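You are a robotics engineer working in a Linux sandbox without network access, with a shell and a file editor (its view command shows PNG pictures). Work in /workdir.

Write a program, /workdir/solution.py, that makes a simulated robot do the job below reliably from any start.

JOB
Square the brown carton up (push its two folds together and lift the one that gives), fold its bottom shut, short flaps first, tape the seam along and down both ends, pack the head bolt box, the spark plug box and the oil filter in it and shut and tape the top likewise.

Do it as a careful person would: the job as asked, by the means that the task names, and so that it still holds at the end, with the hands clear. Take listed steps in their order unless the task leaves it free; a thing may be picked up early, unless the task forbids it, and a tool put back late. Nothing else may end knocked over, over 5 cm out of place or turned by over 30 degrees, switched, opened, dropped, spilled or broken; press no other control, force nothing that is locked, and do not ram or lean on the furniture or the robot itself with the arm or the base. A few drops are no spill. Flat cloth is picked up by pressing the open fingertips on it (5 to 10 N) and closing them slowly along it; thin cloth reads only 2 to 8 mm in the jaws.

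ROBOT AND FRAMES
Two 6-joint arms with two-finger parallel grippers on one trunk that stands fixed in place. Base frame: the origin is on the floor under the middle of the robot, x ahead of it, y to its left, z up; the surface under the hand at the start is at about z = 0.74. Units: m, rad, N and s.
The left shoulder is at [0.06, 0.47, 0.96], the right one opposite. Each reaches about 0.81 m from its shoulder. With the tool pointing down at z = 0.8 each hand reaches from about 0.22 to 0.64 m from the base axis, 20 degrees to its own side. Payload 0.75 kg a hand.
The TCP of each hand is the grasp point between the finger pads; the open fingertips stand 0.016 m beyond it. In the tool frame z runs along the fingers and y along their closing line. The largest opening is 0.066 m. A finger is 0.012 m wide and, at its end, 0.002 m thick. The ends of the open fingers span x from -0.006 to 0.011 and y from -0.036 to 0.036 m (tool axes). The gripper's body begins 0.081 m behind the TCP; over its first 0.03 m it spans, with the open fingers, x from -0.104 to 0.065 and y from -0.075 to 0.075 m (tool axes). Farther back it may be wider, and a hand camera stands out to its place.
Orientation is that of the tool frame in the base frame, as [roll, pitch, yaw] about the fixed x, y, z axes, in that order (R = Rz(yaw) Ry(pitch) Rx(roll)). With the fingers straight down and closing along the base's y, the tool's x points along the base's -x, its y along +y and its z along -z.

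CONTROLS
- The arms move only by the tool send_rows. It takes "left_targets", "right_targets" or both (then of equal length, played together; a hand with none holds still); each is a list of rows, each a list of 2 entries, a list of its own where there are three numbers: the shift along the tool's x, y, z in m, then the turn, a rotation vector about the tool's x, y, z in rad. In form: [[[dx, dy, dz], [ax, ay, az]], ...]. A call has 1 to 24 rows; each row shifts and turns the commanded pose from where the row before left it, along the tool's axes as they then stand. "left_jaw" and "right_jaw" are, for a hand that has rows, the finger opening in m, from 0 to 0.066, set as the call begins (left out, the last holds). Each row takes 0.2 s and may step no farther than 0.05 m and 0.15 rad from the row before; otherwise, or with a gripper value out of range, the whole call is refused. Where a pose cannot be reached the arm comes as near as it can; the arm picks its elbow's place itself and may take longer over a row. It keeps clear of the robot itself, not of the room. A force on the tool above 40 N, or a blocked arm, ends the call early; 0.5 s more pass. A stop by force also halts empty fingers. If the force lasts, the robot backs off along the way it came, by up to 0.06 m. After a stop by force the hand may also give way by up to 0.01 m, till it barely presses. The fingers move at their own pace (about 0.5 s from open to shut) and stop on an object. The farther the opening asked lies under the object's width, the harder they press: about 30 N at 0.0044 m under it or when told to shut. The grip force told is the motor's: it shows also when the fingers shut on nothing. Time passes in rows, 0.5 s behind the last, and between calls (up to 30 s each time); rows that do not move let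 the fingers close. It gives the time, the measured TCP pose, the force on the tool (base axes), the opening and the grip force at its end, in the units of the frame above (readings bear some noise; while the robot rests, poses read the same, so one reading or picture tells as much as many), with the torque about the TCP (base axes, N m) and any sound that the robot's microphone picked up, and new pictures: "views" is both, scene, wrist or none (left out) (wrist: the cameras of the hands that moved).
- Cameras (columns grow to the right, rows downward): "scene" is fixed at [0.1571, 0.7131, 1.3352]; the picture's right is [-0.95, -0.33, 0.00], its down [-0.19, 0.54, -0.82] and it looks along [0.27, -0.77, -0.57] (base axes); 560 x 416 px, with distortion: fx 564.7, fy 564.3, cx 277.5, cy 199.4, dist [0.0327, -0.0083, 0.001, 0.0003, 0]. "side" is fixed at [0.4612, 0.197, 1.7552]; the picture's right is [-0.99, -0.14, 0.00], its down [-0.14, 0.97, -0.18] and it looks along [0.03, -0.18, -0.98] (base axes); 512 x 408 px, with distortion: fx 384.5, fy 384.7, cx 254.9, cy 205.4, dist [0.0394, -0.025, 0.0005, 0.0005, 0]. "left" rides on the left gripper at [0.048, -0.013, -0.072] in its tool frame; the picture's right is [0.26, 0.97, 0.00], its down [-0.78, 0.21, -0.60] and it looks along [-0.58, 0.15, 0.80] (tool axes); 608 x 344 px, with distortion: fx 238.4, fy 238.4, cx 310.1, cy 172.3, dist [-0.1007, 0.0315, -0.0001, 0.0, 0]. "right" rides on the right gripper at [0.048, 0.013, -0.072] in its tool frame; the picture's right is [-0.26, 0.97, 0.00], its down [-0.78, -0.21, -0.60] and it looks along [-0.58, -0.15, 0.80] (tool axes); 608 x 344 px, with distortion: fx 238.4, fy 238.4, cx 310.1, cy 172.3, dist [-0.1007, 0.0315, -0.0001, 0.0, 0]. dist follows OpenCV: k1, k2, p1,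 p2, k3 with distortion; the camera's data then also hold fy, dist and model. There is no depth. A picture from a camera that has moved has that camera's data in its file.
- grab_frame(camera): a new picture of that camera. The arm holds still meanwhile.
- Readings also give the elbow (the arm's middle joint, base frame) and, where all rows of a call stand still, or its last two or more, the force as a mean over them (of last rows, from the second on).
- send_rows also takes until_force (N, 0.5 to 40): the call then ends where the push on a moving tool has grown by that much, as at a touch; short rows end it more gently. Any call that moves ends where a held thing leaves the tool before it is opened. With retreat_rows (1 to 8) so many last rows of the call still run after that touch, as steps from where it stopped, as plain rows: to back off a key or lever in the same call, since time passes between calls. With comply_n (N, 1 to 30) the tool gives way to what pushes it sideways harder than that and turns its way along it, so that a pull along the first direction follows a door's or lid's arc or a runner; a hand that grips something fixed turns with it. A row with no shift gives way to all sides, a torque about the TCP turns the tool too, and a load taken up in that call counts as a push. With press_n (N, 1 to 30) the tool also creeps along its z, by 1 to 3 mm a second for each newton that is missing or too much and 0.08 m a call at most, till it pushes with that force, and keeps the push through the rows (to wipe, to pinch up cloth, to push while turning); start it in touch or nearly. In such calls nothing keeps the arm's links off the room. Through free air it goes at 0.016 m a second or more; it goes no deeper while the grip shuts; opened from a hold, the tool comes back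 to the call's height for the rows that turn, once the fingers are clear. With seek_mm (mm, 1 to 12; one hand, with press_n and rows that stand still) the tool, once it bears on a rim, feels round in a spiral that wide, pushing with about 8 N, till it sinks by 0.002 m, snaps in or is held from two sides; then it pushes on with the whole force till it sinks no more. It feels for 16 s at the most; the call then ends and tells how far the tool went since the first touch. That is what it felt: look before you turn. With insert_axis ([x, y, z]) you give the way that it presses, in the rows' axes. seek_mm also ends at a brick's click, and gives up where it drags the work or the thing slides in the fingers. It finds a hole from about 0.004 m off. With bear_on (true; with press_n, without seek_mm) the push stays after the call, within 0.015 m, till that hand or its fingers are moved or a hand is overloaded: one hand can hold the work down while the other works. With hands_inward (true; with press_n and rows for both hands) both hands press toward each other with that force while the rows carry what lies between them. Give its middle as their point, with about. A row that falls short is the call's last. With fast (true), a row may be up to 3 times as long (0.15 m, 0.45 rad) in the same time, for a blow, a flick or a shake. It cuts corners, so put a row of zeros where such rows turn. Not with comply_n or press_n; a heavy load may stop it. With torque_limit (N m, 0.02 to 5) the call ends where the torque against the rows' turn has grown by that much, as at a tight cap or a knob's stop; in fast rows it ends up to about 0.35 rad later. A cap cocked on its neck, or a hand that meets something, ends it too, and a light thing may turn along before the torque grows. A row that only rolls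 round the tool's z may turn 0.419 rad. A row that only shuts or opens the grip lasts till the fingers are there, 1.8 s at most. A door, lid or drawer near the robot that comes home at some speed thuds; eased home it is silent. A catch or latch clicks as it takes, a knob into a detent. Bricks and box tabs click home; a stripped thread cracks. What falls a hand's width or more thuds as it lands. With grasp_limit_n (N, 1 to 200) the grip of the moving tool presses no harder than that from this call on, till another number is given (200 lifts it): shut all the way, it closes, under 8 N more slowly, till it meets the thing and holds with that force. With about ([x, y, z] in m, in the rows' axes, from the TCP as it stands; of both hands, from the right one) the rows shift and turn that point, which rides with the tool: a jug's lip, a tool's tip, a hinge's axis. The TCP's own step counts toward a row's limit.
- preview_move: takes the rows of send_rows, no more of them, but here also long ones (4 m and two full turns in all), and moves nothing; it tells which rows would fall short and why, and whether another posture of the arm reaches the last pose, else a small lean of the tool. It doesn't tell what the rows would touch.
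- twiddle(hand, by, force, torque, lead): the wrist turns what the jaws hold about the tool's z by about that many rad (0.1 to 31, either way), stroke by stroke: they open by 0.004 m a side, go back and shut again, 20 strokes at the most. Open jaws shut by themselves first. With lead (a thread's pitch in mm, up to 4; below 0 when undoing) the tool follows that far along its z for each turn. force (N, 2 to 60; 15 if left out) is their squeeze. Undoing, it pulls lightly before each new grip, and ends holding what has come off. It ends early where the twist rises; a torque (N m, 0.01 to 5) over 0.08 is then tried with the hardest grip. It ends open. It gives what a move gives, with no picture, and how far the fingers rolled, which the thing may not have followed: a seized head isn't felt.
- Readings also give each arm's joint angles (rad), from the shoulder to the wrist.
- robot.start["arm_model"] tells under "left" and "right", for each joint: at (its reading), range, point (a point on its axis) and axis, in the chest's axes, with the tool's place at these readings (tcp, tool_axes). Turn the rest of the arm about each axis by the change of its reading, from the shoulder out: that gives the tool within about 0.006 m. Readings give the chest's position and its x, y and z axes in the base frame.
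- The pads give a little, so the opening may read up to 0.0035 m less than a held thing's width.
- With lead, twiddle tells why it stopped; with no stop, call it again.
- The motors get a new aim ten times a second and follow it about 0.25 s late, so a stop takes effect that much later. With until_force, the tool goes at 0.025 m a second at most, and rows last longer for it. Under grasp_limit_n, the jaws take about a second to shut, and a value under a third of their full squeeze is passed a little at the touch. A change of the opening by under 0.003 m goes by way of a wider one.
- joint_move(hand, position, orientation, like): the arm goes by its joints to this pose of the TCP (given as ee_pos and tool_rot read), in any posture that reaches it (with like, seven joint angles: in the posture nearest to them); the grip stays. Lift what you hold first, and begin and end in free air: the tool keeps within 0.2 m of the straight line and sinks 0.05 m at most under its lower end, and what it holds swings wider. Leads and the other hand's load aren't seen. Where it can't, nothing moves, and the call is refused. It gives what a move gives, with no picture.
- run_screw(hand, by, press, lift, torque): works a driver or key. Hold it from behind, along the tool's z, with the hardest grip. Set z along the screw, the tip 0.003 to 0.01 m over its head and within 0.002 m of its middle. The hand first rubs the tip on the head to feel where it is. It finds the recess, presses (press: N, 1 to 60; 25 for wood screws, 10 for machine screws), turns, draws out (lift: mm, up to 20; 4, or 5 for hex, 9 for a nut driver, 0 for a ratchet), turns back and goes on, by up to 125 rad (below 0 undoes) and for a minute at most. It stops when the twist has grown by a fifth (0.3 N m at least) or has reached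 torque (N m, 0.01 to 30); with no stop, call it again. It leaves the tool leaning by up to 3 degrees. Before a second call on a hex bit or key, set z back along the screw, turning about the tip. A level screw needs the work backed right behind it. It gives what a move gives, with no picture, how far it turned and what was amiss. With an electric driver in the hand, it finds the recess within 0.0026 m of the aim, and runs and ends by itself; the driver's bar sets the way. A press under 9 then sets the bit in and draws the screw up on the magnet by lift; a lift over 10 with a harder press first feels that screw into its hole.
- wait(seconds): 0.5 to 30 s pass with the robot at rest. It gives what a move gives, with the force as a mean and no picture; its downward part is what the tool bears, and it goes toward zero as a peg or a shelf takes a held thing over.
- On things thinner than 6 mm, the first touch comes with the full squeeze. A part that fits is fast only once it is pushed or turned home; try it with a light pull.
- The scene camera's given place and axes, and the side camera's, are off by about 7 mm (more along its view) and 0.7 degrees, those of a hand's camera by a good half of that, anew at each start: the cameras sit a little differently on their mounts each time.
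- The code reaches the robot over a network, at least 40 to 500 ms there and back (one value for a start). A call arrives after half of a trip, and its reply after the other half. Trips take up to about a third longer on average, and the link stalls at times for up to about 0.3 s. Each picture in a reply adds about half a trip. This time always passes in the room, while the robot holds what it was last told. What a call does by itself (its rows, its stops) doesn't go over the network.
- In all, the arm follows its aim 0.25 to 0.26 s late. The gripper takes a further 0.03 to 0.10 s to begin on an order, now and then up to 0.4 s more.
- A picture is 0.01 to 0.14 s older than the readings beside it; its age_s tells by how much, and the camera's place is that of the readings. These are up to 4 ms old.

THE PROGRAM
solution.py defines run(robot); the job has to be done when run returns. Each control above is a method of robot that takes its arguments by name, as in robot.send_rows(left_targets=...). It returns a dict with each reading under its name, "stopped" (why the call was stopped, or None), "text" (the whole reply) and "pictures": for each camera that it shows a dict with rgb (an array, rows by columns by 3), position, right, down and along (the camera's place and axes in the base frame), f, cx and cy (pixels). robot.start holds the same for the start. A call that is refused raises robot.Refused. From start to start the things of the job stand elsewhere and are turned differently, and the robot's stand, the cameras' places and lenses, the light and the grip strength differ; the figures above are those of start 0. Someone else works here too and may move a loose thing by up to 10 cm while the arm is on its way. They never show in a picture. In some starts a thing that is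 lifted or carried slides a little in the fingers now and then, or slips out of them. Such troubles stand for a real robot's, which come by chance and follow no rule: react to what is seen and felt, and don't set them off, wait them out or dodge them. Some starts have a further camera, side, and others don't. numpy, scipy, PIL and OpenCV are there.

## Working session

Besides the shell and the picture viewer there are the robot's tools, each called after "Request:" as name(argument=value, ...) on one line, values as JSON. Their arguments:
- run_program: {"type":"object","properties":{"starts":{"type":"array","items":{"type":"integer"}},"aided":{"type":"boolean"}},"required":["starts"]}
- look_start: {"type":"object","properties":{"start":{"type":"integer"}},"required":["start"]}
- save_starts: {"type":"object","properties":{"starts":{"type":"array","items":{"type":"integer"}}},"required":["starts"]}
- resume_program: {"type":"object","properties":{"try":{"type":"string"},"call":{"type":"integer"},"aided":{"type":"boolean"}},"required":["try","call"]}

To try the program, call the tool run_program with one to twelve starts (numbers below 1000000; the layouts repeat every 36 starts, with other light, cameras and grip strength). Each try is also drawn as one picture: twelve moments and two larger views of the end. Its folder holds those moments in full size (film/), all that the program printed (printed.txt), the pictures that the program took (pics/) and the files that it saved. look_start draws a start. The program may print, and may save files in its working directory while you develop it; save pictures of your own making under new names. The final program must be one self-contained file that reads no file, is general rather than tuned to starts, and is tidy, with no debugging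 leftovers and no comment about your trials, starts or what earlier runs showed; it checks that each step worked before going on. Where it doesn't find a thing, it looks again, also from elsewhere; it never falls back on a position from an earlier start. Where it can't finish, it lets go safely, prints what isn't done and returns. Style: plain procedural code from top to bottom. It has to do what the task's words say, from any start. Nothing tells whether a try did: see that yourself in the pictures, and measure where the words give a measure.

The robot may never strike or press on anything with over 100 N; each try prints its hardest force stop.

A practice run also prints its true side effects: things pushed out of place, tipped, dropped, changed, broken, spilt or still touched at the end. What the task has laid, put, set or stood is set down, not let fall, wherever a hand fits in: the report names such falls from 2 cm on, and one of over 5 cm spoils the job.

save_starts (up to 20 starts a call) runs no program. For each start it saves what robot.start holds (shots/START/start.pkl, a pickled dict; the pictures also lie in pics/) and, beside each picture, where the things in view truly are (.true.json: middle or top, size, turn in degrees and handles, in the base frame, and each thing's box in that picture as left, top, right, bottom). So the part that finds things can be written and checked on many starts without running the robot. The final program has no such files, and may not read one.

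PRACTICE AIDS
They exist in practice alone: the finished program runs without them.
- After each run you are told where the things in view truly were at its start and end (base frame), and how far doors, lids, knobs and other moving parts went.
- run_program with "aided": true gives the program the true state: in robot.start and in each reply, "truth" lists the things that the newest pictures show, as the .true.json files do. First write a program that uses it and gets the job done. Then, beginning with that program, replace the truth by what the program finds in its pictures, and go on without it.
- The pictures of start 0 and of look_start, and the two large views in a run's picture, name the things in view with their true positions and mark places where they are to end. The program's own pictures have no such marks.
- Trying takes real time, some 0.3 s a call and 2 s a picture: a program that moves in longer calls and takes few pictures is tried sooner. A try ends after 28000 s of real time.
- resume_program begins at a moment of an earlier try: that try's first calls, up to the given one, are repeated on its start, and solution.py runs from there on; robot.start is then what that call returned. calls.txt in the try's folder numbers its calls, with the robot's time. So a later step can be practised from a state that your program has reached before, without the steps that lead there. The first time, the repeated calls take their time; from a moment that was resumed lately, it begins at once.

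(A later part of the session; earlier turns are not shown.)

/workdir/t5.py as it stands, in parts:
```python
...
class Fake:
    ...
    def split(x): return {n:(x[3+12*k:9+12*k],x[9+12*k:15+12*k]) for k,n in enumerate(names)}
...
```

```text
truly, at the start (base frame, m): brown carton middle [0.471, -0.15, 0.742], turned -87.0 degrees; head bolt box middle [0.498, 0.287, 0.763], turned 14.0 degrees; brown carton inside top [0.426, -0.153, 0.818], turned -87.0 degrees; spark plug box middle [0.517, 0.209, 0.761], turned 14.0 degrees; oil filter middle [0.536, 0.132, 0.775], turned 14.0 degrees; brown carton left bottom flap middle [0.384, -0.12, 0.748], turned to 0.0 degrees (shut 90.0, open 0.0); brown carton front bottom flap middle [0.382, -0.155, 0.742], turned to 0.0 degrees (shut 90.0, open 0.0); brown carton left wall middle [0.469, -0.115, 0.748], turned to 2.0 degrees (shut 90.0, open 0.0); brown carton back bottom flap middle [0.39, -0.305, 0.751], turned to 0.0 degrees (shut 90.0, open 0.0); order board middle [0.518, 0.204, 0.749], turned 14.0 degrees; brown carton left top flap middle [0.554, -0.11, 0.748], turned to 0.0 degrees (shut 90.0, open 0.0); brown carton back wall middle [0.479, -0.3, 0.751], turned to 178.0 degrees (shut 90.0, open 0.0); brown carton right bottom flap middle [0.396, -0.34, 0.744], turned to -0.0 degrees (shut 90.0, open 0.0); brown carton front top flap middle [0.559, -0.145, 0.742], turned to 0.0 degrees (shut 90.0, open 0.0); brown carton right wall middle [0.481, -0.335, 0.744], turned to 2.0 degrees (shut 90.0, open 0.0); brown carton back top flap middle [0.568, -0.295, 0.751], turned to 0.0 degrees (shut 90.0, open 0.0)
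truly, at the end (base frame, m): brown carton middle [0.453, -0.102, 0.792], turned -42.0 degrees; head bolt box middle [0.439, -0.189, 0.762], turned 48.0 degrees; brown carton inside top [0.402, -0.159, 0.748], turned -42.0 degrees; spark plug box middle [0.358, -0.17, 0.76], turned 139.0 degrees; oil filter middle [0.414, -0.134, 0.77], turned 19.0 degrees; brown carton back top flap middle [0.381, -0.191, 0.843], turned to 90.4 degrees (shut 90.0, open 0.0); brown carton right top flap middle [0.458, -0.211, 0.834], turned to 98.3 degrees (shut 90.0, open 0.0); red tape gun middle [0.437, -0.493, 0.769], turned -30.0 degrees; brown carton back wall middle [0.355, -0.22, 0.792], turned to 92.4 degrees (shut 90.0, open 0.0); brown carton right wall middle [0.487, -0.236, 0.792], turned to 87.6 degrees (shut 90.0, open 0.0); brown carton front top flap middle [0.428, -0.13, 0.843], turned to 90.4 degrees (shut 90.0, open 0.0); brown carton left top flap middle [0.351, -0.11, 0.838], turned to 92.0 degrees (shut 90.0, open 0.0); brown carton back bottom flap middle [0.381, -0.191, 0.742], turned to 90.0 degrees (shut 90.0, open 0.0); brown carton left wall middle [0.321, -0.086, 0.792], turned to 87.6 degrees (shut 90.0, open 0.0); order board middle [0.518, 0.204, 0.749], turned 14.0 degrees; brown carton front bottom flap middle [0.428, -0.13, 0.742], turned to 90.0 degrees (shut 90.0, open 0.0)
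truly, parts that move: brown carton left bottom flap turns from 90 (shut) to 0 (open) degrees: 0 at the start, 0 to 162.6 on the way, 89.7 at the end; brown carton front bottom flap turns from 90 (shut) to 0 (open) degrees: 0 at the start, 0 to 90.5 on the way, 90 at the end; brown carton left wall turns from 90 (shut) to 0 (open) degrees: 2 at the start, 2 to 135 on the way, 87.6 at the end; brown carton back bottom flap turns from 90 (shut) to 0 (open) degrees: 0 at the start, 0 to 90.4 on the way, 90 at the end; brown carton left top flap turns from 90 (shut) to 0 (open) degrees: 0 at the start, 0 to 149.4 on the way, 92 at the end; brown carton back wall turns from 90 (shut) to 0 (open) degrees: 178 at the start, 45 to 178 on the way, 92.4 at the end; brown carton right bottom flap turns from 90 (shut) to 0 (open) degrees: -0 at the start, -0.1 to 157.5 on the way, 89.7 at the end; brown carton front top flap turns from 90 (shut) to 0 (open) degrees: 0 at the start, -2 to 90.4 on the way, 90.4 at the end
Trouble: a move was cut short: stopped in row 9 (right hand): the held thing left the tool; the commanded pose is now the measured one
The tape gun has slipped out of the fingers.
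Trouble: a move was cut short: stopped in row 11 (right hand): the held thing left the tool; the commanded pose is now the measured one
The head bolt box has slipped out of the fingers.
The carton is packed and taped.

start 1011: the program ran to its end; ended at 1603 s after 733 calls; force stops 0; side effects: none; picture: runs/085_start1011/film.png
truly, at the start (base frame, m): brown carton middle [0.384, -0.124, 0.742], turned -86.0 degrees; head bolt box middle [0.62, 0.177, 0.763], turned -93.0 degrees; brown carton inside top [0.34, -0.127, 0.818], turned -86.0 degrees; spark plug box middle [0.54, 0.18, 0.761], turned -93.0 degrees; oil filter middle [0.461, 0.184, 0.775], turned -93.0 degrees; brown carton back wall middle [0.395, -0.274, 0.751], turned to 178.0 degrees (shut 90.0, open 0.0); brown carton left wall middle [0.382, -0.089, 0.748], turned to 2.0 degrees (shut 90.0, open 0.0); brown carton front bottom flap middle [0.296, -0.13, 0.742], turned to 0.0 degrees (shut 90.0, open 0.0); brown carton back bottom flap middle [0.306, -0.28, 0.751], turned to 0.0 degrees (shut 90.0, open 0.0); brown carton left bottom flap middle [0.297, -0.095, 0.748], turned to 0.0 degrees (shut 90.0, open 0.0); brown carton front top flap middle [0.473, -0.118, 0.742], turned to 0.0 degrees (shut 90.0, open 0.0); brown carton left top flap middle [0.467, -0.083, 0.748], turned to 0.0 degrees (shut 90.0, open 0.0); brown carton back top flap middle [0.483, -0.268, 0.751], turned to 0.0 degrees (shut 90.0, open 0.0); brown carton right wall middle [0.397, -0.309, 0.744], turned to 2.0 degrees (shut 90.0, open 0.0); brown carton right bottom flap middle [0.313, -0.315, 0.744], turned to -0.0 degrees (shut 90.0, open 0.0); brown carton right top flap middle [0.482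, -0.303, 0.744], turned to -0.0 degrees (shut 90.0, open 0.0)
truly, at the end (base frame, m): brown carton middle [0.443, -0.112, 0.792], turned -43.0 degrees; head bolt box middle [0.425, -0.196, 0.762], turned -133.0 degrees; brown carton inside top [0.391, -0.168, 0.748], turned -43.0 degrees; spark plug box middle [0.348, -0.179, 0.76], turned -43.0 degrees; oil filter middle [0.402, -0.147, 0.77], turned 87.0 degrees; brown carton back top flap middle [0.37, -0.201, 0.843], turned to 90.3 degrees (shut 90.0, open 0.0); brown carton right top flap middle [0.447, -0.222, 0.833], turned to 98.5 degrees (shut 90.0, open 0.0); brown carton back wall middle [0.344, -0.229, 0.792], turned to 92.5 degrees (shut 90.0, open 0.0); brown carton right wall middle [0.476, -0.246, 0.792], turned to 87.5 degrees (shut 90.0, open 0.0); red tape gun middle [0.515, -0.47, 0.769], turned 14.0 degrees; brown carton front top flap middle [0.417, -0.14, 0.843], turned to 90.4 degrees (shut 90.0, open 0.0); brown carton left top flap middle [0.34, -0.119, 0.838], turned to 91.9 degrees (shut 90.0, open 0.0); brown carton back bottom flap middle [0.37, -0.201, 0.742], turned to 90.0 degrees (shut 90.0, open 0.0); brown carton left wall middle [0.311, -0.095, 0.792], turned to 87.5 degrees (shut 90.0, open 0.0); brown carton front bottom flap middle [0.417, -0.14, 0.742], turned to 90.0 degrees (shut 90.0, open 0.0); brown carton left bottom flap middle [0.34, -0.119, 0.745], turned to 89.7 degrees (shut 90.0, open 0.0)
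truly, parts that move: brown carton back wall turns from 90 (shut) to 0 (open) degrees: 178 at the start, 45 to 178 on the way, 92.5 at the end; brown carton left wall turns from 90 (shut) to 0 (open) degrees: 2 at the start, 2 to 135 on the way, 87.5 at the end; brown carton front bottom flap turns from 90 (shut) to 0 (open) degrees: 0 at the start, 0 to 90.5 on the way, 90 at the end; brown carton back bottom flap turns from 90 (shut) to 0 (open) degrees: 0 at the start, 0 to 90.5 on the way, 90 at the end; brown carton left bottom flap turns from 90 (shut) to 0 (open) degrees: 0 at the start, 0 to 161.8 on the way, 89.7 at the end; brown carton front top flap turns from 90 (shut) to 0 (open) degrees: 0 at the start, -1.9 to 90.4 on the way, 90.4 at the end; brown carton left top flap turns from 90 (shut) to 0 (open) degrees: 0 at the start, 0 to 149.5 on the way, 91.9 at the end; brown carton back top flap turns from 90 (shut) to 0 (open) degrees: 0 at the start, -116.1 to 90.5 on the way, 90.3 at the end
Trouble: the oil filter has been moved
The carton is packed and taped.

start 2021: the program ran to its end; ended at 1585 s after 695 calls; force stops 0; side effects: none; picture: runs/085_start2021/film.png
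truly, at the start (base frame, m): brown carton middle [0.511, -0.166, 0.742], turned -91.0 degrees; head bolt box middle [0.617, 0.263, 0.763], turned 2.0 degrees; brown carton inside top [0.467, -0.165, 0.818], turned -91.0 degrees; spark plug box middle [0.62, 0.183, 0.761], turned 2.0 degrees; oil filter middle [0.623, 0.104, 0.775], turned 2.0 degrees; brown carton back bottom flap middle [0.419, -0.313, 0.751], turned to 0.0 degrees (shut 90.0, open 0.0); brown carton front bottom flap middle [0.423, -0.164, 0.742], turned to 0.0 degrees (shut 90.0, open 0.0); brown carton left bottom flap middle [0.427, -0.129, 0.748], turned to 0.0 degrees (shut 90.0, open 0.0); brown carton back wall middle [0.508, -0.316, 0.751], turned to 178.0 degrees (shut 90.0, open 0.0); brown carton left wall middle [0.512, -0.131, 0.748], turned to 2.0 degrees (shut 90.0, open 0.0); brown carton back top flap middle [0.597, -0.318, 0.751], turned to 0.0 degrees (shut 90.0, open 0.0); brown carton front top flap middle [0.6, -0.168, 0.742], turned to 0.0 degrees (shut 90.0, open 0.0); brown carton left top flap middle [0.597, -0.133, 0.748], turned to 0.0 degrees (shut 90.0, open 0.0); red tape gun middle [0.514, -0.52, 0.769], turned -13.0 degrees
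truly, at the end (base frame, m): brown carton middle [0.44, -0.12, 0.792], turned -43.0 degrees; head bolt box middle [0.425, -0.207, 0.762], turned -133.0 degrees; brown carton inside top [0.388, -0.176, 0.748], turned -43.0 degrees; spark plug box middle [0.345, -0.187, 0.76], turned -42.0 degrees; oil filter middle [0.403, -0.152, 0.77], turned 141.0 degrees; brown carton back top flap middle [0.366, -0.209, 0.843], turned to 90.1 degrees (shut 90.0, open 0.0); brown carton right top flap middle [0.443, -0.23, 0.839], turned to 90.1 degrees (shut 90.0, open 0.0); brown carton back wall middle [0.34, -0.237, 0.792], turned to 92.4 degrees (shut 90.0, open 0.0); brown carton right wall middle [0.472, -0.255, 0.792], turned to 87.6 degrees (shut 90.0, open 0.0); brown carton front top flap middle [0.414, -0.148, 0.843], turned to 90.3 degrees (shut 90.0, open 0.0); brown carton left top flap middle [0.337, -0.127, 0.839], turned to 90.7 degrees (shut 90.0, open 0.0); red tape gun middle [0.517, -0.521, 0.769], turned -28.0 degrees; brown carton back bottom flap middle [0.366, -0.209, 0.742], turned to 90.0 degrees (shut 90.0, open 0.0); brown carton left wall middle [0.308, -0.102, 0.792], turned to 87.6 degrees (shut 90.0, open 0.0); brown carton front bottom flap middle [0.414, -0.148, 0.742], turned to 90.0 degrees (shut 90.0, open 0.0); brown carton left bottom flap middle [0.337, -0.127, 0.745], turned to 89.7 degrees (shut 90.0, open 0.0)
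truly, parts that move: brown carton back bottom flap turns from 90 (shut) to 0 (open) degrees: 0 at the start, 0 to 90.5 on the way, 90 at the end; brown carton front bottom flap turns from 90 (shut) to 0 (open) degrees: 0 at the start, 0 to 90.6 on the way, 90 at the end; brown carton left bottom flap turns from 90 (shut) to 0 (open) degrees: 0 at the start, 0 to 162.3 on the way, 89.7 at the end; brown carton back wall turns from 90 (shut) to 0 (open) degrees: 178 at the start, 45 to 178 on the way, 92.4 at the end; brown carton left wall turns from 90 (shut) to 0 (open) degrees: 2 at the start, 2 to 135 on the way, 87.6 at the end; brown carton back top flap turns from 90 (shut) to 0 (open) degrees: 0 at the start, -111.4 to 90.3 on the way, 90.1 at the end; brown carton front top flap turns from 90 (shut) to 0 (open) degrees: 0 at the start, -1.4 to 90.3 on the way, 90.3 at the end; brown carton left top flap turns from 90 (shut) to 0 (open) degrees: 0 at the start, 0 to 149.5 on the way, 90.7 at the end
The carton is packed and taped.

start 3031: the program ran to its end; ended at 1644 s after 749 calls; force stops 0; side effects: none; picture: runs/085_start3031/film.png
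truly, at the start (base frame, m): brown carton middle [0.441, -0.108, 0.742], turned -89.0 degrees; head bolt box middle [0.41, 0.253, 0.763], turned 70.0 degrees; brown carton inside top [0.396, -0.108, 0.818], turned -89.0 degrees; spark plug box middle [0.485, 0.227, 0.761], turned 70.0 degrees; oil filter middle [0.56, 0.2, 0.775], turned 70.0 degrees; order board middle [0.49, 0.225, 0.749], turned 70.0 degrees; brown carton left bottom flap middle [0.355, -0.074, 0.748], turned to 0.0 degrees (shut 90.0, open 0.0); brown carton front bottom flap middle [0.352, -0.109, 0.742], turned to 0.0 degrees (shut 90.0, open 0.0); brown carton left wall middle [0.44, -0.072, 0.748], turned to 2.0 degrees (shut 90.0, open 0.0); brown carton back bottom flap middle [0.355, -0.259, 0.751], turned to 0.0 degrees (shut 90.0, open 0.0); brown carton right bottom flap middle [0.36, -0.294, 0.744], turned to -0.0 degrees (shut 90.0, open 0.0); brown carton back wall middle [0.444, -0.257, 0.751], turned to 178.0 degrees (shut 90.0, open 0.0); brown carton left top flap middle [0.525, -0.071, 0.748], turned to 0.0 degrees (shut 90.0, open 0.0); brown carton front top flap middle [0.53, -0.106, 0.742], turned to 0.0 degrees (shut 90.0, open 0.0); brown carton right wall middle [0.444, -0.293, 0.744], turned to 2.0 degrees (shut 90.0, open 0.0)
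truly, at the end (base frame, m): brown carton middle [0.445, -0.108, 0.792], turned -44.0 degrees; head bolt box middle [0.426, -0.195, 0.762], turned -133.0 degrees; brown carton inside top [0.392, -0.163, 0.748], turned -44.0 degrees; spark plug box middle [0.347, -0.171, 0.76], turned 136.0 degrees; oil filter middle [0.408, -0.135, 0.77], turned -22.0 degrees; brown carton back top flap middle [0.369, -0.194, 0.843], turned to 90.3 degrees (shut 90.0, open 0.0); brown carton right top flap middle [0.446, -0.217, 0.835], turned to 96.0 degrees (shut 90.0, open 0.0); red tape gun middle [0.456, -0.437, 0.769], turned -20.0 degrees; brown carton back wall middle [0.342, -0.222, 0.792], turned to 92.1 degrees (shut 90.0, open 0.0); brown carton right wall middle [0.474, -0.243, 0.792], turned to 87.9 degrees (shut 90.0, open 0.0); brown carton front top flap middle [0.419, -0.135, 0.843], turned to 90.4 degrees (shut 90.0, open 0.0); brown carton left top flap middle [0.342, -0.113, 0.838], turned to 91.9 degrees (shut 90.0, open 0.0); brown carton back bottom flap middle [0.369, -0.194, 0.742], turned to 90.0 degrees (shut 90.0, open 0.0); order board middle [0.49, 0.225, 0.749], turned 70.0 degrees; brown carton left wall middle [0.313, -0.087, 0.792], turned to 87.9 degrees (shut 90.0, open 0.0); brown carton front bottom flap middle [0.419, -0.135, 0.742], turned to 90.0 degrees (shut 90.0, open 0.0)
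truly, parts that move: brown carton left bottom flap turns from 90 (shut) to 0 (open) degrees: 0 at the start, 0 to 163.9 on the way, 89.7 at the end; brown carton front bottom flap turns from 90 (shut) to 0 (open) degrees: 0 at the start, 0 to 90.5 on the way, 90 at the end; brown carton left wall turns from 90 (shut) to 0 (open) degrees: 2 at the start, 2 to 135 on the way, 87.9 at the end; brown carton back bottom flap turns from 90 (shut) to 0 (open) degrees: 0 at the start, 0 to 90.4 on the way, 90 at the end; brown carton right bottom flap turns from 90 (shut) to 0 (open) degrees: -0 at the start, -0.1 to 159 on the way, 89.7 at the end; brown carton back wall turns from 90 (shut) to 0 (open) degrees: 178 at the start, 45 to 178 on the way, 92.1 at the end; brown carton left top flap turns from 90 (shut) to 0 (open) degrees: 0 at the start, 0 to 149.6 on the way, 91.9 at the end; brown carton front top flap turns from 90 (shut) to 0 (open) degrees: 0 at the start, -1.9 to 90.4 on the way, 90.4 at the end
Trouble: the head bolt box has been moved
Trouble: the carton has been moved
The carton is packed and taped.

start 4041: the program ran to its end; ended at 1475 s after 758 calls; force stops 2, the hardest at 40 N; side effects: none; picture: runs/085_start4041/film.png
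truly, at the start (base frame, m): brown carton middle [0.497, -0.148, 0.742], turned -76.0 degrees; head bolt box middle [0.641, 0.112, 0.763], turned -167.0 degrees; brown carton inside top [0.454, -0.159, 0.818], turned -76.0 degrees; spark plug box middle [0.623, 0.19, 0.761], turned -167.0 degrees; oil filter middle [0.605, 0.267, 0.775], turned -167.0 degrees; brown carton left bottom flap middle [0.406, -0.135, 0.748], turned to 0.0 degrees (shut 90.0, open 0.0); brown carton front bottom flap middle [0.411, -0.17, 0.742], turned to 0.0 degrees (shut 90.0, open 0.0); brown carton left wall middle [0.488, -0.113, 0.748], turned to 2.0 degrees (shut 90.0, open 0.0); brown carton back bottom flap middle [0.448, -0.315, 0.751], turned to 0.0 degrees (shut 90.0, open 0.0); brown carton back wall middle [0.534, -0.293, 0.751], turned to 178.0 degrees (shut 90.0, open 0.0); brown carton left top flap middle [0.57, -0.092, 0.748], turned to 0.0 degrees (shut 90.0, open 0.0); brown carton front top flap middle [0.583, -0.125, 0.742], turned to 0.0 degrees (shut 90.0, open 0.0); brown carton back top flap middle [0.62, -0.27, 0.751], turned to 0.0 degrees (shut 90.0, open 0.0); red tape gun middle [0.577, -0.464, 0.769], turned 1.0 degrees
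truly, at the end (base frame, m): brown carton middle [0.471, -0.102, 0.792], turned -47.0 degrees; head bolt box middle [0.444, -0.189, 0.762], turned -136.0 degrees; brown carton inside top [0.415, -0.154, 0.748], turned -47.0 degrees; spark plug box middle [0.358, -0.147, 0.76], turned -46.0 degrees; oil filter middle [0.428, -0.13, 0.772], turned 102.0 degrees; brown carton back top flap middle [0.391, -0.185, 0.843], turned to 90.3 degrees (shut 90.0, open 0.0); brown carton right top flap middle [0.466, -0.211, 0.837], turned to 93.3 degrees (shut 90.0, open 0.0); brown carton back wall middle [0.363, -0.211, 0.792], turned to 92.4 degrees (shut 90.0, open 0.0); brown carton right wall middle [0.493, -0.238, 0.792], turned to 87.6 degrees (shut 90.0, open 0.0); brown carton front top flap middle [0.443, -0.128, 0.843], turned to 90.3 degrees (shut 90.0, open 0.0); brown carton left top flap middle [0.367, -0.102, 0.839], turned to 90.9 degrees (shut 90.0, open 0.0); red tape gun middle [0.578, -0.467, 0.769], turned 10.0 degrees; brown carton back bottom flap middle [0.391, -0.185, 0.742], turned to 90.0 degrees (shut 90.0, open 0.0); brown carton left wall middle [0.34, -0.075, 0.792], turned to 87.6 degrees (shut 90.0, open 0.0); brown carton front bottom flap middle [0.443, -0.128, 0.742], turned to 90.0 degrees (shut 90.0, open 0.0); brown carton left bottom flap middle [0.367, -0.102, 0.745], turned to 89.7 degrees (shut 90.0, open 0.0)
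truly, parts that move: brown carton left bottom flap turns from 90 (shut) to 0 (open) degrees: 0 at the start, 0 to 160 on the way, 89.7 at the end; brown carton front bottom flap turns from 90 (shut) to 0 (open) degrees: 0 at the start, -1.4 to 90.5 on the way, 90 at the end; brown carton left wall turns from 90 (shut) to 0 (open) degrees: 2 at the start, 2 to 135 on the way, 87.6 at the end; brown carton back bottom flap turns from 90 (shut) to 0 (open) degrees: 0 at the start, -1.5 to 90.5 on the way, 90 at the end; brown carton back wall turns from 90 (shut) to 0 (open) degrees: 178 at the start, 45 to 178 on the way, 92.4 at the end; brown carton left top flap turns from 90 (shut) to 0 (open) degrees: 0 at the start, 0 to 149.4 on the way, 90.9 at the end; brown carton front top flap turns from 90 (shut) to 0 (open) degrees: 0 at the start, -1 to 90.3 on the way, 90.3 at the end; brown carton back top flap turns from 90 (shut) to 0 (open) degrees: 0 at the start, -109 to 90.4 on the way, 90.3 at the end
Trouble: a move was cut short: stopped in row 3 (right hand): the force on the tool passed its limit at 40 N (the readings are from after the stop); the commanded pose is now the measured one
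Trouble: a move was cut short: stopped in row 3 (right hand): the force on the tool passed its limit at 40 N (the readings are from after the stop); the commanded pose is now the measured one
The carton is packed and taped.

start 5051: the program ran to its end; ended at 1455 s after 738 calls; force stops 0; side effects: none; picture: runs/085_start5051/film.png
truly, at the start (base frame, m): brown carton middle [0.436, -0.161, 0.742], turned -84.0 degrees; head bolt box middle [0.557, 0.197, 0.763], turned -59.0 degrees; brown carton inside top [0.391, -0.166, 0.818], turned -84.0 degrees; spark plug box middle [0.489, 0.156, 0.761], turned -59.0 degrees; oil filter middle [0.421, 0.115, 0.775], turned -59.0 degrees; order board middle [0.484, 0.153, 0.749], turned -59.0 degrees; brown carton left bottom flap middle [0.347, -0.135, 0.748], turned to 0.0 degrees (shut 90.0, open 0.0); brown carton left wall middle [0.432, -0.126, 0.748], turned to 2.0 degrees (shut 90.0, open 0.0); brown carton front bottom flap middle [0.347, -0.171, 0.742], turned to 0.0 degrees (shut 90.0, open 0.0); brown carton left top flap middle [0.516, -0.116, 0.748], turned to 0.0 degrees (shut 90.0, open 0.0); brown carton back bottom flap middle [0.364, -0.32, 0.751], turned to 0.0 degrees (shut 90.0, open 0.0); brown carton back wall middle [0.452, -0.31, 0.751], turned to 178.0 degrees (shut 90.0, open 0.0); brown carton front top flap middle [0.524, -0.151, 0.742], turned to 0.0 degrees (shut 90.0, open 0.0); brown carton right bottom flap middle [0.372, -0.354, 0.744], turned to -0.0 degrees (shut 90.0, open 0.0); brown carton right wall middle [0.456, -0.345, 0.744], turned to 2.0 degrees (shut 90.0, open 0.0); brown carton back top flap middle [0.541, -0.3, 0.751], turned to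 0.0 degrees (shut 90.0, open 0.0)
truly, at the end (base frame, m): brown carton middle [0.436, -0.117, 0.792], turned -44.0 degrees; head bolt box middle [0.417, -0.203, 0.762], turned 47.0 degrees; brown carton inside top [0.383, -0.172, 0.748], turned -44.0 degrees; spark plug box middle [0.338, -0.181, 0.76], turned 137.0 degrees; oil filter middle [0.398, -0.144, 0.772], turned -148.0 degrees; brown carton back top flap middle [0.36, -0.204, 0.843], turned to 90.4 degrees (shut 90.0, open 0.0); brown carton right top flap middle [0.437, -0.227, 0.834], turned to 97.8 degrees (shut 90.0, open 0.0); brown carton back wall middle [0.334, -0.232, 0.792], turned to 92.5 degrees (shut 90.0, open 0.0); brown carton right wall middle [0.465, -0.252, 0.792], turned to 87.5 degrees (shut 90.0, open 0.0); brown carton front top flap middle [0.41, -0.144, 0.843], turned to 90.4 degrees (shut 90.0, open 0.0); brown carton left top flap middle [0.333, -0.122, 0.838], turned to 91.9 degrees (shut 90.0, open 0.0); red tape gun middle [0.528, -0.555, 0.769], turned 22.0 degrees; brown carton back bottom flap middle [0.36, -0.204, 0.742], turned to 90.0 degrees (shut 90.0, open 0.0); brown carton left wall middle [0.305, -0.097, 0.792], turned to 87.5 degrees (shut 90.0, open 0.0); brown carton front bottom flap middle [0.41, -0.144, 0.742], turned to 90.0 degrees (shut 90.0, open 0.0); brown carton left bottom flap middle [0.333, -0.122, 0.745], turned to 89.7 degrees (shut 90.0, open 0.0)
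truly, parts that move: brown carton left bottom flap turns from 90 (shut) to 0 (open) degrees: 0 at the start, 0 to 154.2 on the way, 89.7 at the end; brown carton left wall turns from 90 (shut) to 0 (open) degrees: 2 at the start, 2 to 135 on the way, 87.5 at the end; brown carton front bottom flap turns from 90 (shut) to 0 (open) degrees: 0 at the start, 0 to 90.4 on the way, 90 at the end; brown carton left top flap turns from 90 (shut) to 0 (open) degrees: 0 at the start, 0 to 149.1 on the way, 91.9 at the end; brown carton back bottom flap turns from 90 (shut) to 0 (open) degrees: 0 at the start, 0 to 90.5 on the way, 90 at the end; brown carton back wall turns from 90 (shut) to 0 (open) degrees: 178 at the start, 45 to 178 on the way, 92.5 at the end; brown carton front top flap turns from 90 (shut) to 0 (open) degrees: 0 at the start, -0.9 to 90.4 on the way, 90.4 at the end; brown carton right bottom flap turns from 90 (shut) to 0 (open) degrees: -0 at the start, -0 to 162.2 on the way, 89.7 at the end
Trouble: the carton has been moved
The carton is packed and taped.

start 6061: the program ran to its end; ended at 1638 s after 721 calls; force stops 0; side effects: none; picture: runs/085_start6061/film.png
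truly, at the start (base frame, m): brown carton middle [0.418, -0.086, 0.742], turned -90.0 degrees; head bolt box middle [0.497, 0.258, 0.763], turned -94.0 degrees; brown carton inside top [0.373, -0.086, 0.818], turned -90.0 degrees; spark plug box middle [0.417, 0.264, 0.761], turned -94.0 degrees; oil filter middle [0.338, 0.269, 0.775], turned -94.0 degrees; brown carton left bottom flap middle [0.333, -0.051, 0.748], turned to 0.0 degrees (shut 90.0, open 0.0); brown carton front bottom flap middle [0.329, -0.086, 0.742], turned to 0.0 degrees (shut 90.0, open 0.0); brown carton left wall middle [0.418, -0.051, 0.748], turned to 2.0 degrees (shut 90.0, open 0.0); order board middle [0.412, 0.264, 0.749], turned -94.0 degrees; brown carton back bottom flap middle [0.329, -0.236, 0.751], turned to 0.0 degrees (shut 90.0, open 0.0); brown carton back wall middle [0.418, -0.236, 0.751], turned to 178.0 degrees (shut 90.0, open 0.0); brown carton left top flap middle [0.503, -0.051, 0.748], turned to 0.0 degrees (shut 90.0, open 0.0); brown carton right bottom flap middle [0.333, -0.271, 0.744], turned to -0.0 degrees (shut 90.0, open 0.0); brown carton front top flap middle [0.507, -0.086, 0.742], turned to 0.0 degrees (shut 90.0, open 0.0); brown carton right wall middle [0.418, -0.271, 0.744], turned to 2.0 degrees (shut 90.0, open 0.0); brown carton back top flap middle [0.507, -0.236, 0.751], turned to 0.0 degrees (shut 90.0, open 0.0)
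truly, at the end (base frame, m): brown carton middle [0.45, -0.114, 0.792], turned -44.0 degrees; head bolt box middle [0.431, -0.205, 0.762], turned -135.0 degrees; brown carton inside top [0.397, -0.169, 0.748], turned -44.0 degrees; spark plug box middle [0.356, -0.182, 0.759], turned 137.0 degrees; oil filter middle [0.408, -0.143, 0.772], turned -2.0 degrees; brown carton back top flap middle [0.374, -0.201, 0.843], turned to 90.1 degrees (shut 90.0, open 0.0); brown carton right top flap middle [0.451, -0.224, 0.839], turned to 90.3 degrees (shut 90.0, open 0.0); red tape gun middle [0.451, -0.471, 0.769], turned 15.0 degrees; brown carton back wall middle [0.347, -0.228, 0.792], turned to 92.4 degrees (shut 90.0, open 0.0); brown carton right wall middle [0.479, -0.249, 0.792], turned to 87.6 degrees (shut 90.0, open 0.0); brown carton front top flap middle [0.423, -0.141, 0.843], turned to 90.3 degrees (shut 90.0, open 0.0); order board middle [0.412, 0.264, 0.749], turned -94.0 degrees; brown carton left top flap middle [0.347, -0.119, 0.834], turned to 97.3 degrees (shut 90.0, open 0.0); brown carton back bottom flap middle [0.374, -0.201, 0.742], turned to 90.0 degrees (shut 90.0, open 0.0); brown carton left wall middle [0.318, -0.093, 0.792], turned to 87.6 degrees (shut 90.0, open 0.0); brown carton front bottom flap middle [0.423, -0.141, 0.742], turned to 90.0 degrees (shut 90.0, open 0.0)
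truly, parts that move: brown carton left bottom flap turns from 90 (shut) to 0 (open) degrees: 0 at the start, 0 to 163.4 on the way, 89.7 at the end; brown carton front bottom flap turns from 90 (shut) to 0 (open) degrees: 0 at the start, 0 to 90.5 on the way, 90 at the end; brown carton left wall turns from 90 (shut) to 0 (open) degrees: 2 at the start, 2 to 135 on the way, 87.6 at the end; brown carton back bottom flap turns from 90 (shut) to 0 (open) degrees: 0 at the start, 0 to 90.5 on the way, 90 at the end; brown carton back wall turns from 90 (shut) to 0 (open) degrees: 178 at the start, 45 to 178 on the way, 92.4 at the end; brown carton left top flap turns from 90 (shut) to 0 (open) degrees: 0 at the start, 0 to 159.9 on the way, 97.3 at the end; brown carton right bottom flap turns from 90 (shut) to 0 (open) degrees: -0 at the start, -0 to 159.9 on the way, 89.7 at the end; brown carton front top flap turns from 90 (shut) to 0 (open) degrees: 0 at the start, -1.7 to 90.3 on the way, 90.3 at the end
Trouble: a move was cut short: stopped in row 11 (right hand): the held thing left the tool; the commanded pose is now the measured one
The spark plug box has slipped out of the fingers.
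The carton is packed and taped.
```

```bash
cd /workdir; rm -rf src_085; cp -r src src_085; cp solution.py solution_085.py; for s in 140 218; do ls runs/085_start$s/pics | grep png | sort -n | sed 's/.png//;s/_left/L/;s/_right/R/;s/_scene/S/' | tr '\n' ' ' | cut -c130-900; echo; done; sed -n '/^def short_flap_way/,/^def .*long/p' src/g_flaps.py | grep -v dbg; sed -n '/^def fold_long_flaps/,$p' src/g_flaps.py | grep -v dbg; sed -n '/^def scan_flaps/,/^def check_carton/p' src/e_looking.py | grep -v dbg; sed -n '/^def measure_held_gun/,/^def roll/p' src/h_tape.py | grep -v dbg
```

```text
091R 092S 105L 107R 108S 114L 115R 116S 140L 142R 143S 151L 152R 153S 166L 168R 169S 176L 177R 178S 190L 192R 193S 201L 202R 203S 216L 218R 219S 223L 224R 225S 244L 246R 247S 249L 251R 252S 257L 258R 259S 269L 271R 272S 278L 279R 280S 297L 299R 300S 302L 304R 305S 310L 311R 312S 322L 324R 325S 331L 332R 333S 352L 354R 355S 357L 359R 360S 365L 366R 367S 377L 379R 380S 386L 387R 388S 404L 406R 407S 409L 411R 412S 417L 418R 419S 429L 431R 432S 438L 439R 440S 459L 461R 462S 464L 466R 467S 472L 473R 474S 484L 486R 487S 493L 494R 495S 513L 515R 516S 518L 520R 521S 526L 527R 528S 538L 540R 541S 547L 548R 549S 567L 569R 570S 572L 574R 575S 580L 581R 582S 592L 594R 595S 601L 602R 603S 620L 622R 623S 625L 627R 628S 633L 634R 635S 645L 647R 648S 654L 655R 656S 674L 676R 6

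091R 092S 105L 107R 108S 116L 117R 118S 141L 143R 144S 152L 153R 154S 167L 169R 170S 179L 180R 181S 193L 195R 196S 204L 205R 206S 219L 221R 222S 226L 227R 228S 244L 246R 247S 249R 252R 262L 263S 264R 265L 266S 267R 268L 269S 270R 271S 272R 275S 276R 286R 288L 290R 291S 293R 295R 307L 308S 309R 313L 314S 332S 333R 344S 345R 349S 350R 359R 361L 363R 364S 366L 368R 376L 377R 378S 392L 394R 395S 402L 403R 404S 420L 422R 423S 428L 429R 430S 440L 442R 443S 445L 448L 471R 474R 494L 498L 523R 528R 548L 555L 576R 579R 605L 606R 607S 615L 617R 618S 625L 626R 627S 640L 642R 643S 647L 648R 649S 670L 672R 673S 675R 678R 690L 691S 692R 694L 695S 696R 698L 699S 700R 701S 702R 705S 706R 716R 718L 720R 721S 723R 725R 740L 741S 742R 744L 745S 746R 748L 749S 750R 751S 752R 755S 7

def short_flap_way(hand, T, dip, spin):
    """The inner finger folds a short flap in, while the outer one comes down outside its wall."""
    angles = np.arange(0, 91, 10)
    radii = 0.06 - 0.028 * angles / 90
    inward = np.r_[-0.05, -0.025, radii * sin(angles) - 0.004 * cos(angles), 0.032]
    upward = np.r_[0.065, 0.06, radii * cos(angles) + 0.004 * sin(angles), -0.007]
    hinge = T @ turn('z', 90 - 90 * SIDE[hand]) @ shift(SHORT_HINGE)
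    return fingertip(hinge @ shift(inward, 0, upward) @ pointing(0, dip, spin), np.sign(spin), PINCH_JAW)


def plan_short_flaps(T):
    return {hand: best(hand, lambda spin: short_flap_way(hand, T, 65, spin), [(0, 90), (0, -90)], PINCH_JAW, (), ('carton',))
            for hand in HANDS}


def pinched_angle(hand):
    """How far a short flap is bent, by the inner fingertip's depth and its distance from the one outside the wall."""
    depth = (origin(JOB['carton']) + SHORT_HINGE - apply(where(hand), FINGER_END * EZ))[2] - opening(hand) / 2 * cos(65)
    return 97 + heading(vec(opening(hand) * sin(65) - CARD / 2, depth))


def fold_short_flaps():
    """Folds both short flaps in at once, and pinches their creases. They spring back by nearly half the angle."""
    bring_carton([taping_mark, lambda T: worst(plan_short_flaps(T)), lambda T: worst(plan_long_flaps(T))], TAPING_PLACE)
    plans = plan_short_flaps(JOB['carton'])
    approach(plans)
    glide(part_of(plans, 1, 2), 0.02)
    check_carton(*HANDS)
    press(part_of(plans, 2), 0.012)
    settle(*HANDS)
    for deeper in (0.003, 0.007, 0.011, 0.015):
        loose = [hand for hand in HANDS if deeper < 0.005 or pinched_angle(hand) < (146 if JOB['packed'] else 154)]
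        for _ in range(2 * bool(loose)):
            set_jaws(dict.fromkeys(loose, 0.012))
        if loose:
            press({hand: [shift(-deeper * EZ) @ plans[hand]['way'][-1]] for hand in loose}, 0.003)
    wait(20)
    resting_angles = [0.57 * pinched_angle(hand) for hand in HANDS]
    set_jaws(dict.fromkeys(HANDS, 0.05))
    glide({hand: [aim(hand, -0.12 * axis(aim(hand), 2))] for hand in HANDS}, 0.015)
    note_carton(JOB['carton'], JOB['square'], [*resting_angles, *JOB['upper'][2:]], JOB['lower'])
    withdraw(*HANDS)
    find_standing()


def long_flap_way(hand, T, slant, dip, spin):
def fold_long_flaps():
    """Shuts both long flaps and holds them for a while. They spring half open again."""
    bring_carton([taping_mark, lambda T: worst(plan_long_flaps(T))], TAPING_PLACE)
    plans = plan_long_flaps(JOB['carton'])
    approach(plans)
    glide(part_of(plans, 1, 2), 0.02)
    check_carton(*HANDS)
    press(part_of(plans, 2, 6), 0.01)
    for move in shutting_moves(plans):
        press(move, 0.012)
        if (lag('right') - lag('left')) @ axis(JOB['carton'], 1) > 0.035:
            glide(part_of(plans, 1, 2), 0.015)
            JOB['short flaps down'] = False
            note_carton(JOB['carton'], JOB['square'], [70, 70, *JOB['upper'][2:]], JOB['lower'])
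            raise RuntimeError('the long flaps catch on the short ones')
    feel(dict.fromkeys(HANDS, -EZ), 0.02, 0.003, 0.002)
    wait(28)
    glide({hand: [way[-1], way[-3], way[-6], way[-6], shift(0.05 * EZ) @ way[-7]] for hand, way in part_of(plans, 0).items()}, 0.015)
    note_carton(JOB['carton'], 90, [*JOB['upper'][:2], 53, 53], JOB['lower'])
    withdraw(*HANDS)
    find_standing()
    if JOB['upper'][2:].min() < 38:
        raise RuntimeError('the long flaps are not folded in')


def steadying_way(T, along, dip, spin):
    """The right hand's fingers come down astride the far long flap."""
    flap = T @ shift(LONG_HINGE * vec(1, -1, 1))
    grip = origin(turn('x', JOB['upper'][3]) @ shift(along, 0, FLAP - 0.033))
    return fingertip(flap @ shift(grip + np.outer((0.11, 0.06, 0, -0.006), EZ)) @ pointing(180, dip, spin))


def spreading_way(T, slant, dip):
    """The left hand's shut fingers push the near long flap outward from the inside, until it points below its hinge.

    While they push sideways they are sent farther, as both arms give.
    """
    angles = np.r_[0, 0, np.linspace(0, -114, 13)]
    R = pointing(np.interp(-angles, (0, 90), (-slant, 30 - slant)), dip, 90)
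    tips = origin(turn('x', -angles) @ shift(0, 0.008 + np.r_[0.016, 0.016, np.zeros(13)], 0.055))
    tips[:, 1] -= np.interp(-angles, (0, 45, 114), (0, 0.016, 0.006))
    tips[0, 2] += 0.07
    return fingertip(T @ shift(LONG_HINGE + tips) @ R)


def plan_spreading(T):
    steadying = [(abs(along - 0.03) * 3 + abs(dip - 60) / 100, along, dip, spin)
                 for along in (0.03, 0.055) for dip in (60, 45, 75) for spin in (0, 180)]
    spreading = [(abs(slant - 20) / 150 + abs(dip - 60) / 100, slant, dip) for slant in (20, 10, 30) for dip in (60, 52, 68)]
    return {'right': best('right', lambda *choice: steadying_way(T, *choice), steadying, 0.04, (), ('carton',)),
            'left': best('left', lambda *choice: spreading_way(T, *choice), spreading, 0, (), ('carton',))}


def spread_near_flap():
    """Bends the near long flap outward, to make room for a hand in the carton, which is held by its far flap meanwhile."""
    for _ in range(3):
        if JOB['upper'][2] < -50:
            return
        bring_carton([lambda T: worst(plan_spreading(T))], SPREADING_PLACE)
        plans = plan_spreading(JOB['carton'])
        approach(plans)
        check_carton(*HANDS)
        glide(part_of(plans, 1, 2), 0.015)
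        glide({'right': plans['right']['way'][2:3]}, 0.012)
        set_jaws({'right': 0})
        press({'right': plans['right']['way'][3:]})
        way = plans['left']['way']
        press({'left': way[2:8]}, 0.01)
        press({'left': way[8:]}, 0.01)
        settle('left')
        wait(20)
        glide({'left': [*way[-2:6:-1], shift(0.07 * EZ) @ way[7]]}, 0.015)
        set_jaws({'right': 0.04})
        glide({'right': plans['right']['way'][1::-1]}, 0.015)
        note_carton(JOB['carton'], JOB['square'], [*JOB['upper'][:2], -65, JOB['upper'][3]], JOB['lower'])
        withdraw(*HANDS)
        find_standing()


def scan_flaps(shape_of, views, figures):
    """The figures with the flaps' angles, if they hold any, set one by one to where they cover most card."""
    for k in range(len(figures) - 1, 3, -1):
        tries = [np.r_[figures[:k], angle, figures[k + 1:]] for angle in (figures[k], *range(-75 if k > 5 else 0, 100, 15))]
        figures = max(tries, key=lambda other: cover(shape_of(other), views) - 10 * abs(other[k] - figures[k]))
    return figures


def find_carton(shape_of, guesses, spread):
    """The figures, beginning with x, y and yaw, of the carton's shape, starting from the likeliest of some guesses."""
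    views = []
    target = origin(JOB['carton']) + 0.02 * EZ
    for _ in range(4):
        for hand in HANDS:
            if not ARM[hand]['busy']:
                views.append(look(hand, target, 0.33, views[-3:], steep=0.15))
        latest = views[-2:] + [take('scene')]
        results = [fit(shape_of, latest, guesses[0], spread, (16, 8, 4, 3))]
        results.append(fit(shape_of, latest, scan_flaps(shape_of, latest, results[0][0]), spread, (16, 8, 4, 3)))
        for guess in guesses:
            figures = np.array(guess, float)
            for _ in range(2):
                if max(share for _, _, share in results) < 0.85:
                    place = search(shape_of(np.r_[0, 0, 0, figures[3:]]), latest, np.array(guess[:3]), 0.14, np.arange(-50, 51, 10), 0.02)
                    figures = scan_flaps(shape_of, latest, np.r_[place, figures[3:]])
                    results.append(fit(shape_of, latest, figures, spread, (16, 8, 4, 3)))
        figures, doubt, share = max(results, key=lambda result: result[2])
        scanned = scan_flaps(shape_of, latest, figures)
        if (np.abs(scanned - figures)[6:] > 20).any():
            other = fit(shape_of, latest, scanned, spread, (16, 8, 4, 3))
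            figures, doubt, share = other if other[2] > share - 0.03 else (figures, doubt, share)
        if share > 0.7 and doubt[:2].max() < 0.002:
            return figures
        target[:2] = figures[:2]
    raise RuntimeError('the carton was not found as it should be')


def find_tube():
    x, y, yaw, square = JOB['tube']
    guesses = [(x, y, yaw, angle) for angle in (square, 2, 30, 55, 80)]
    note_tube(find_carton(tube_shape, guesses, (0.02, 0.02, 6, 15)))


def find_standing():
    lower = JOB['lower']

    def state(figures):
        return standing(*figures[:3], lower), figures[3], figures[4:], lower

    guesses = [np.r_[place_of(JOB['carton']), JOB['square'], JOB['upper'][:2], longs] for longs in (JOB['upper'][2:], (0, 0), (-60, 0))]
    note_carton(*state(find_carton(lambda figures: carton_shape(*state(figures)), guesses, [0.02, 0.02, 6, 5] + [12] * 4)))


def check_carton(*cameras):
def measure_held_gun(*views):
    """Sees how the gun hangs in the fingers. Says whether that could be seen."""
    views = [*views, take('scene'), take('right')]
    results = []
    for swing_by in (0, 14, -14, 28, -28):
        if max((share for _, _, share in results), default=0) < 0.55:
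            results.append(fit(held_gun_shape, views, JOB['held'] + vec(swing_by, 0, 0, 0, 0, 0), (10, 3, 2, 0.008, 0.001, 0.008),
                               (30, 16, 8, 4, 3)))
    figures, _, share = max(results, key=lambda result: result[2])
    if share > 0.55:
        note_held_gun(figures)
    return share > 0.55


def roller_place():
```

```bash
cd /workdir; python3 - <<'EOF'
from PIL import Image,ImageDraw
L=[(140,n) for n in '178_scene 193_scene 203_scene 219_scene 190_left 201_left 202_right 216_left'.split()]+[(218,n) for n in '262_left 263_scene 264_right 307_left'.split()]
M=Image.new('RGB',(4*400,3*270))
for i,(s,n) in enumerate(L):
    im=Image.open(f'runs/085_start{s}/pics/{n}.png').convert('RGB'); im.thumbnail((400,270)); ImageDraw.Draw(im).text((3,3),f'{s} {n}',fill=(255,255,0)); M.paste(im,(i%4*400,i//4*270))
M.save('v/f085.png')
EOF
sed -n '/^def take_gun/,/^def measure_held_gun/p' src/h_tape.py | grep -v dbg; sed -n '/^def check_carton/,$p' src/e_looking.py | grep -v dbg; sed -n '/^def held_gun_shape/,/^def /p' src/h_tape.py; grep -n "measure_held_gun" src/h_tape.py
```

```text
def take_gun():
    """Picks the gun up and brings it to the carton's near end."""
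    last_seen = JOB['tape gun']
    find_thing('tape gun', 'right')
    moved_by_another = not JOB.pop('gun fell', False) and np.linalg.norm(origin(JOB['tape gun']) - origin(last_seen)) > 0.03
    if 'gun home' not in JOB or moved_by_another:
        JOB['gun home'] = JOB['tape gun']
    hover = roller_way(JOB['carton'], [HOVER], HANGING)[0]

    def way_of(skew, drag, lean, way_round):
        lifting = gun_tilting_way(JOB['tape gun'], skew, drag, HANGING[0], lean)
        return np.concatenate([lifting, turning_way(lifting[-1], hover, way_round)[1:]])

    options = [(abs(skew) / 30 + 2.5 * drag + lean / 80, skew, drag, lean, way_round)
               for skew in range(-12, 13, 3) for drag in (0.02, 0.07, 0.12, 0.17) for lean in (0, 25) for way_round in (0, 1)]
    plans = {'right': best('right', way_of, options, 0.05, ('table',), ('tape gun',))}
    approach(plans)
    check_thing('tape gun', 'right')
    glide(part_of(plans, 1, 2), 0.02)
    glide(part_of(plans, 2, 3), 0.01)
    settle('right')
    set_jaws({'right': 0})
    wait(1)
    if abs(opening('right') - 0.0216) > 0.004:
        raise RuntimeError('the handle of the gun is not in the fingers')
    del OBSTACLES['tape gun']
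    note_held_gun(HANGING)
    ARM['right']['busy'] = 'tape gun'
    glide(part_of(plans, 3, 13), 0.025)
    glide(part_of(plans, 13), 0.025)
    settle('right')


def put_gun_back():
    """Sets the gun's head down where it lay, and lowers the handle in an arc."""
    measure_held_gun()
    along, beside, height = roller_place()
    if along > -0.16 and abs(beside) < 0.06:
        stations = [(along, max(height, 0.06), 20, 0, 0), (HOVER[0], 0.05, 15, 0, 0)] if along > -0.11 else [HOVER]
        glide({'right': roller_poses(stations)}, 0.02)

    def way_of(skew, drag, way_round):
        lifting = gun_tilting_way(JOB['gun home'] @ turn('z', skew), 0, drag, JOB['held'][0])
        return np.concatenate([lifting, turning_way(lifting[-1], aim('right'), way_round)[1:]])[::-1]

    crowding = {skew: max(0.06 - clearance(apply(JOB['gun home'] @ turn('z', skew), GUN_SPHERES[:, :3]), ()), 0)
                for skew in range(-15, 16, 3)}
    options = [(abs(skew) / 25 + 20 * crowding[skew] + 3 * drag, skew, drag, way_round)
               for skew in crowding for drag in (0, 0.04, 0.08, 0.12, 0.17) for way_round in (0, 1)]
    plan = best('right', way_of, options, 0.05, ('table',))
    glide({'right': plan['way'][:-12]}, 0.025)
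    measure_held_gun()
    way = way_of(*plan['choice'])
    glide({'right': way[-13:-12]}, 0.01)
    press({'right': way[-12:-2]}, 0.012)
    settle('right')
    set_jaws({'right': 0.05})
    ARM['right'].update(busy=None, load=np.zeros((0, 4)))
    note_thing('tape gun', JOB['gun home'] @ turn('z', plan['choice'][0]))
    glide({'right': way[-2:]}, 0.02)
    find_thing('tape gun', 'right')


def held_gun_shape(figures):
    T = where('right') @ gun_in_hand(figures)
    return [('red', block(T @ shift(-0.0885, -0.017, 0.001), vec(0.0645, 0.0105, 0.0155))),
            ('orange', drum(T @ shift(ROLL), (0.052, 0.052), (-0.022, 0.026)))]


def measure_held_gun(*views):
def check_carton(*cameras):
    """Takes a last look from where the hands are, and objects if the carton has been moved."""
    views = [take(name) for name in cameras + ('scene',)]
    known = place_of(JOB['carton'])
    about_origin = inverse(lying(*known, 0)) @ JOB['carton']

    def shape_of(place):
        return carton_shape(lying(*place, 0) @ about_origin, JOB['square'], JOB['upper'], JOB['lower'])

    place, _, share = fit(shape_of, views, known, (0.01, 0.01, 4), (14, 6, 4))
    if share < 0.5:
        place = search(shape_of((0, 0, 0)), views, known, 0.12, np.arange(-30, 31, 10), 0.02)
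        place, _, share = fit(shape_of, views, place, (0.02, 0.02, 6), (16, 8, 4))
    if share > 0.5 and (np.linalg.norm(place[:2] - known[:2]) > 0.007 or abs(place[2] - known[2]) > 4):
        note_carton(lying(*place, 0) @ about_origin, JOB['square'], JOB['upper'], JOB['lower'])
        raise RuntimeError('the carton has been moved')


def held_gun_shape(figures):
    T = where('right') @ gun_in_hand(figures)
    return [('red', block(T @ shift(-0.0885, -0.017, 0.001), vec(0.0645, 0.0105, 0.0155))),
            ('orange', drum(T @ shift(ROLL), (0.052, 0.052), (-0.022, 0.026)))]


def measure_held_gun(*views):
137:    measure_held_gun()
154:    measure_held_gun()
174:def measure_held_gun(*views):
248:    measure_held_gun()
265:    while not (views and measure_held_gun(views[-1])):
```

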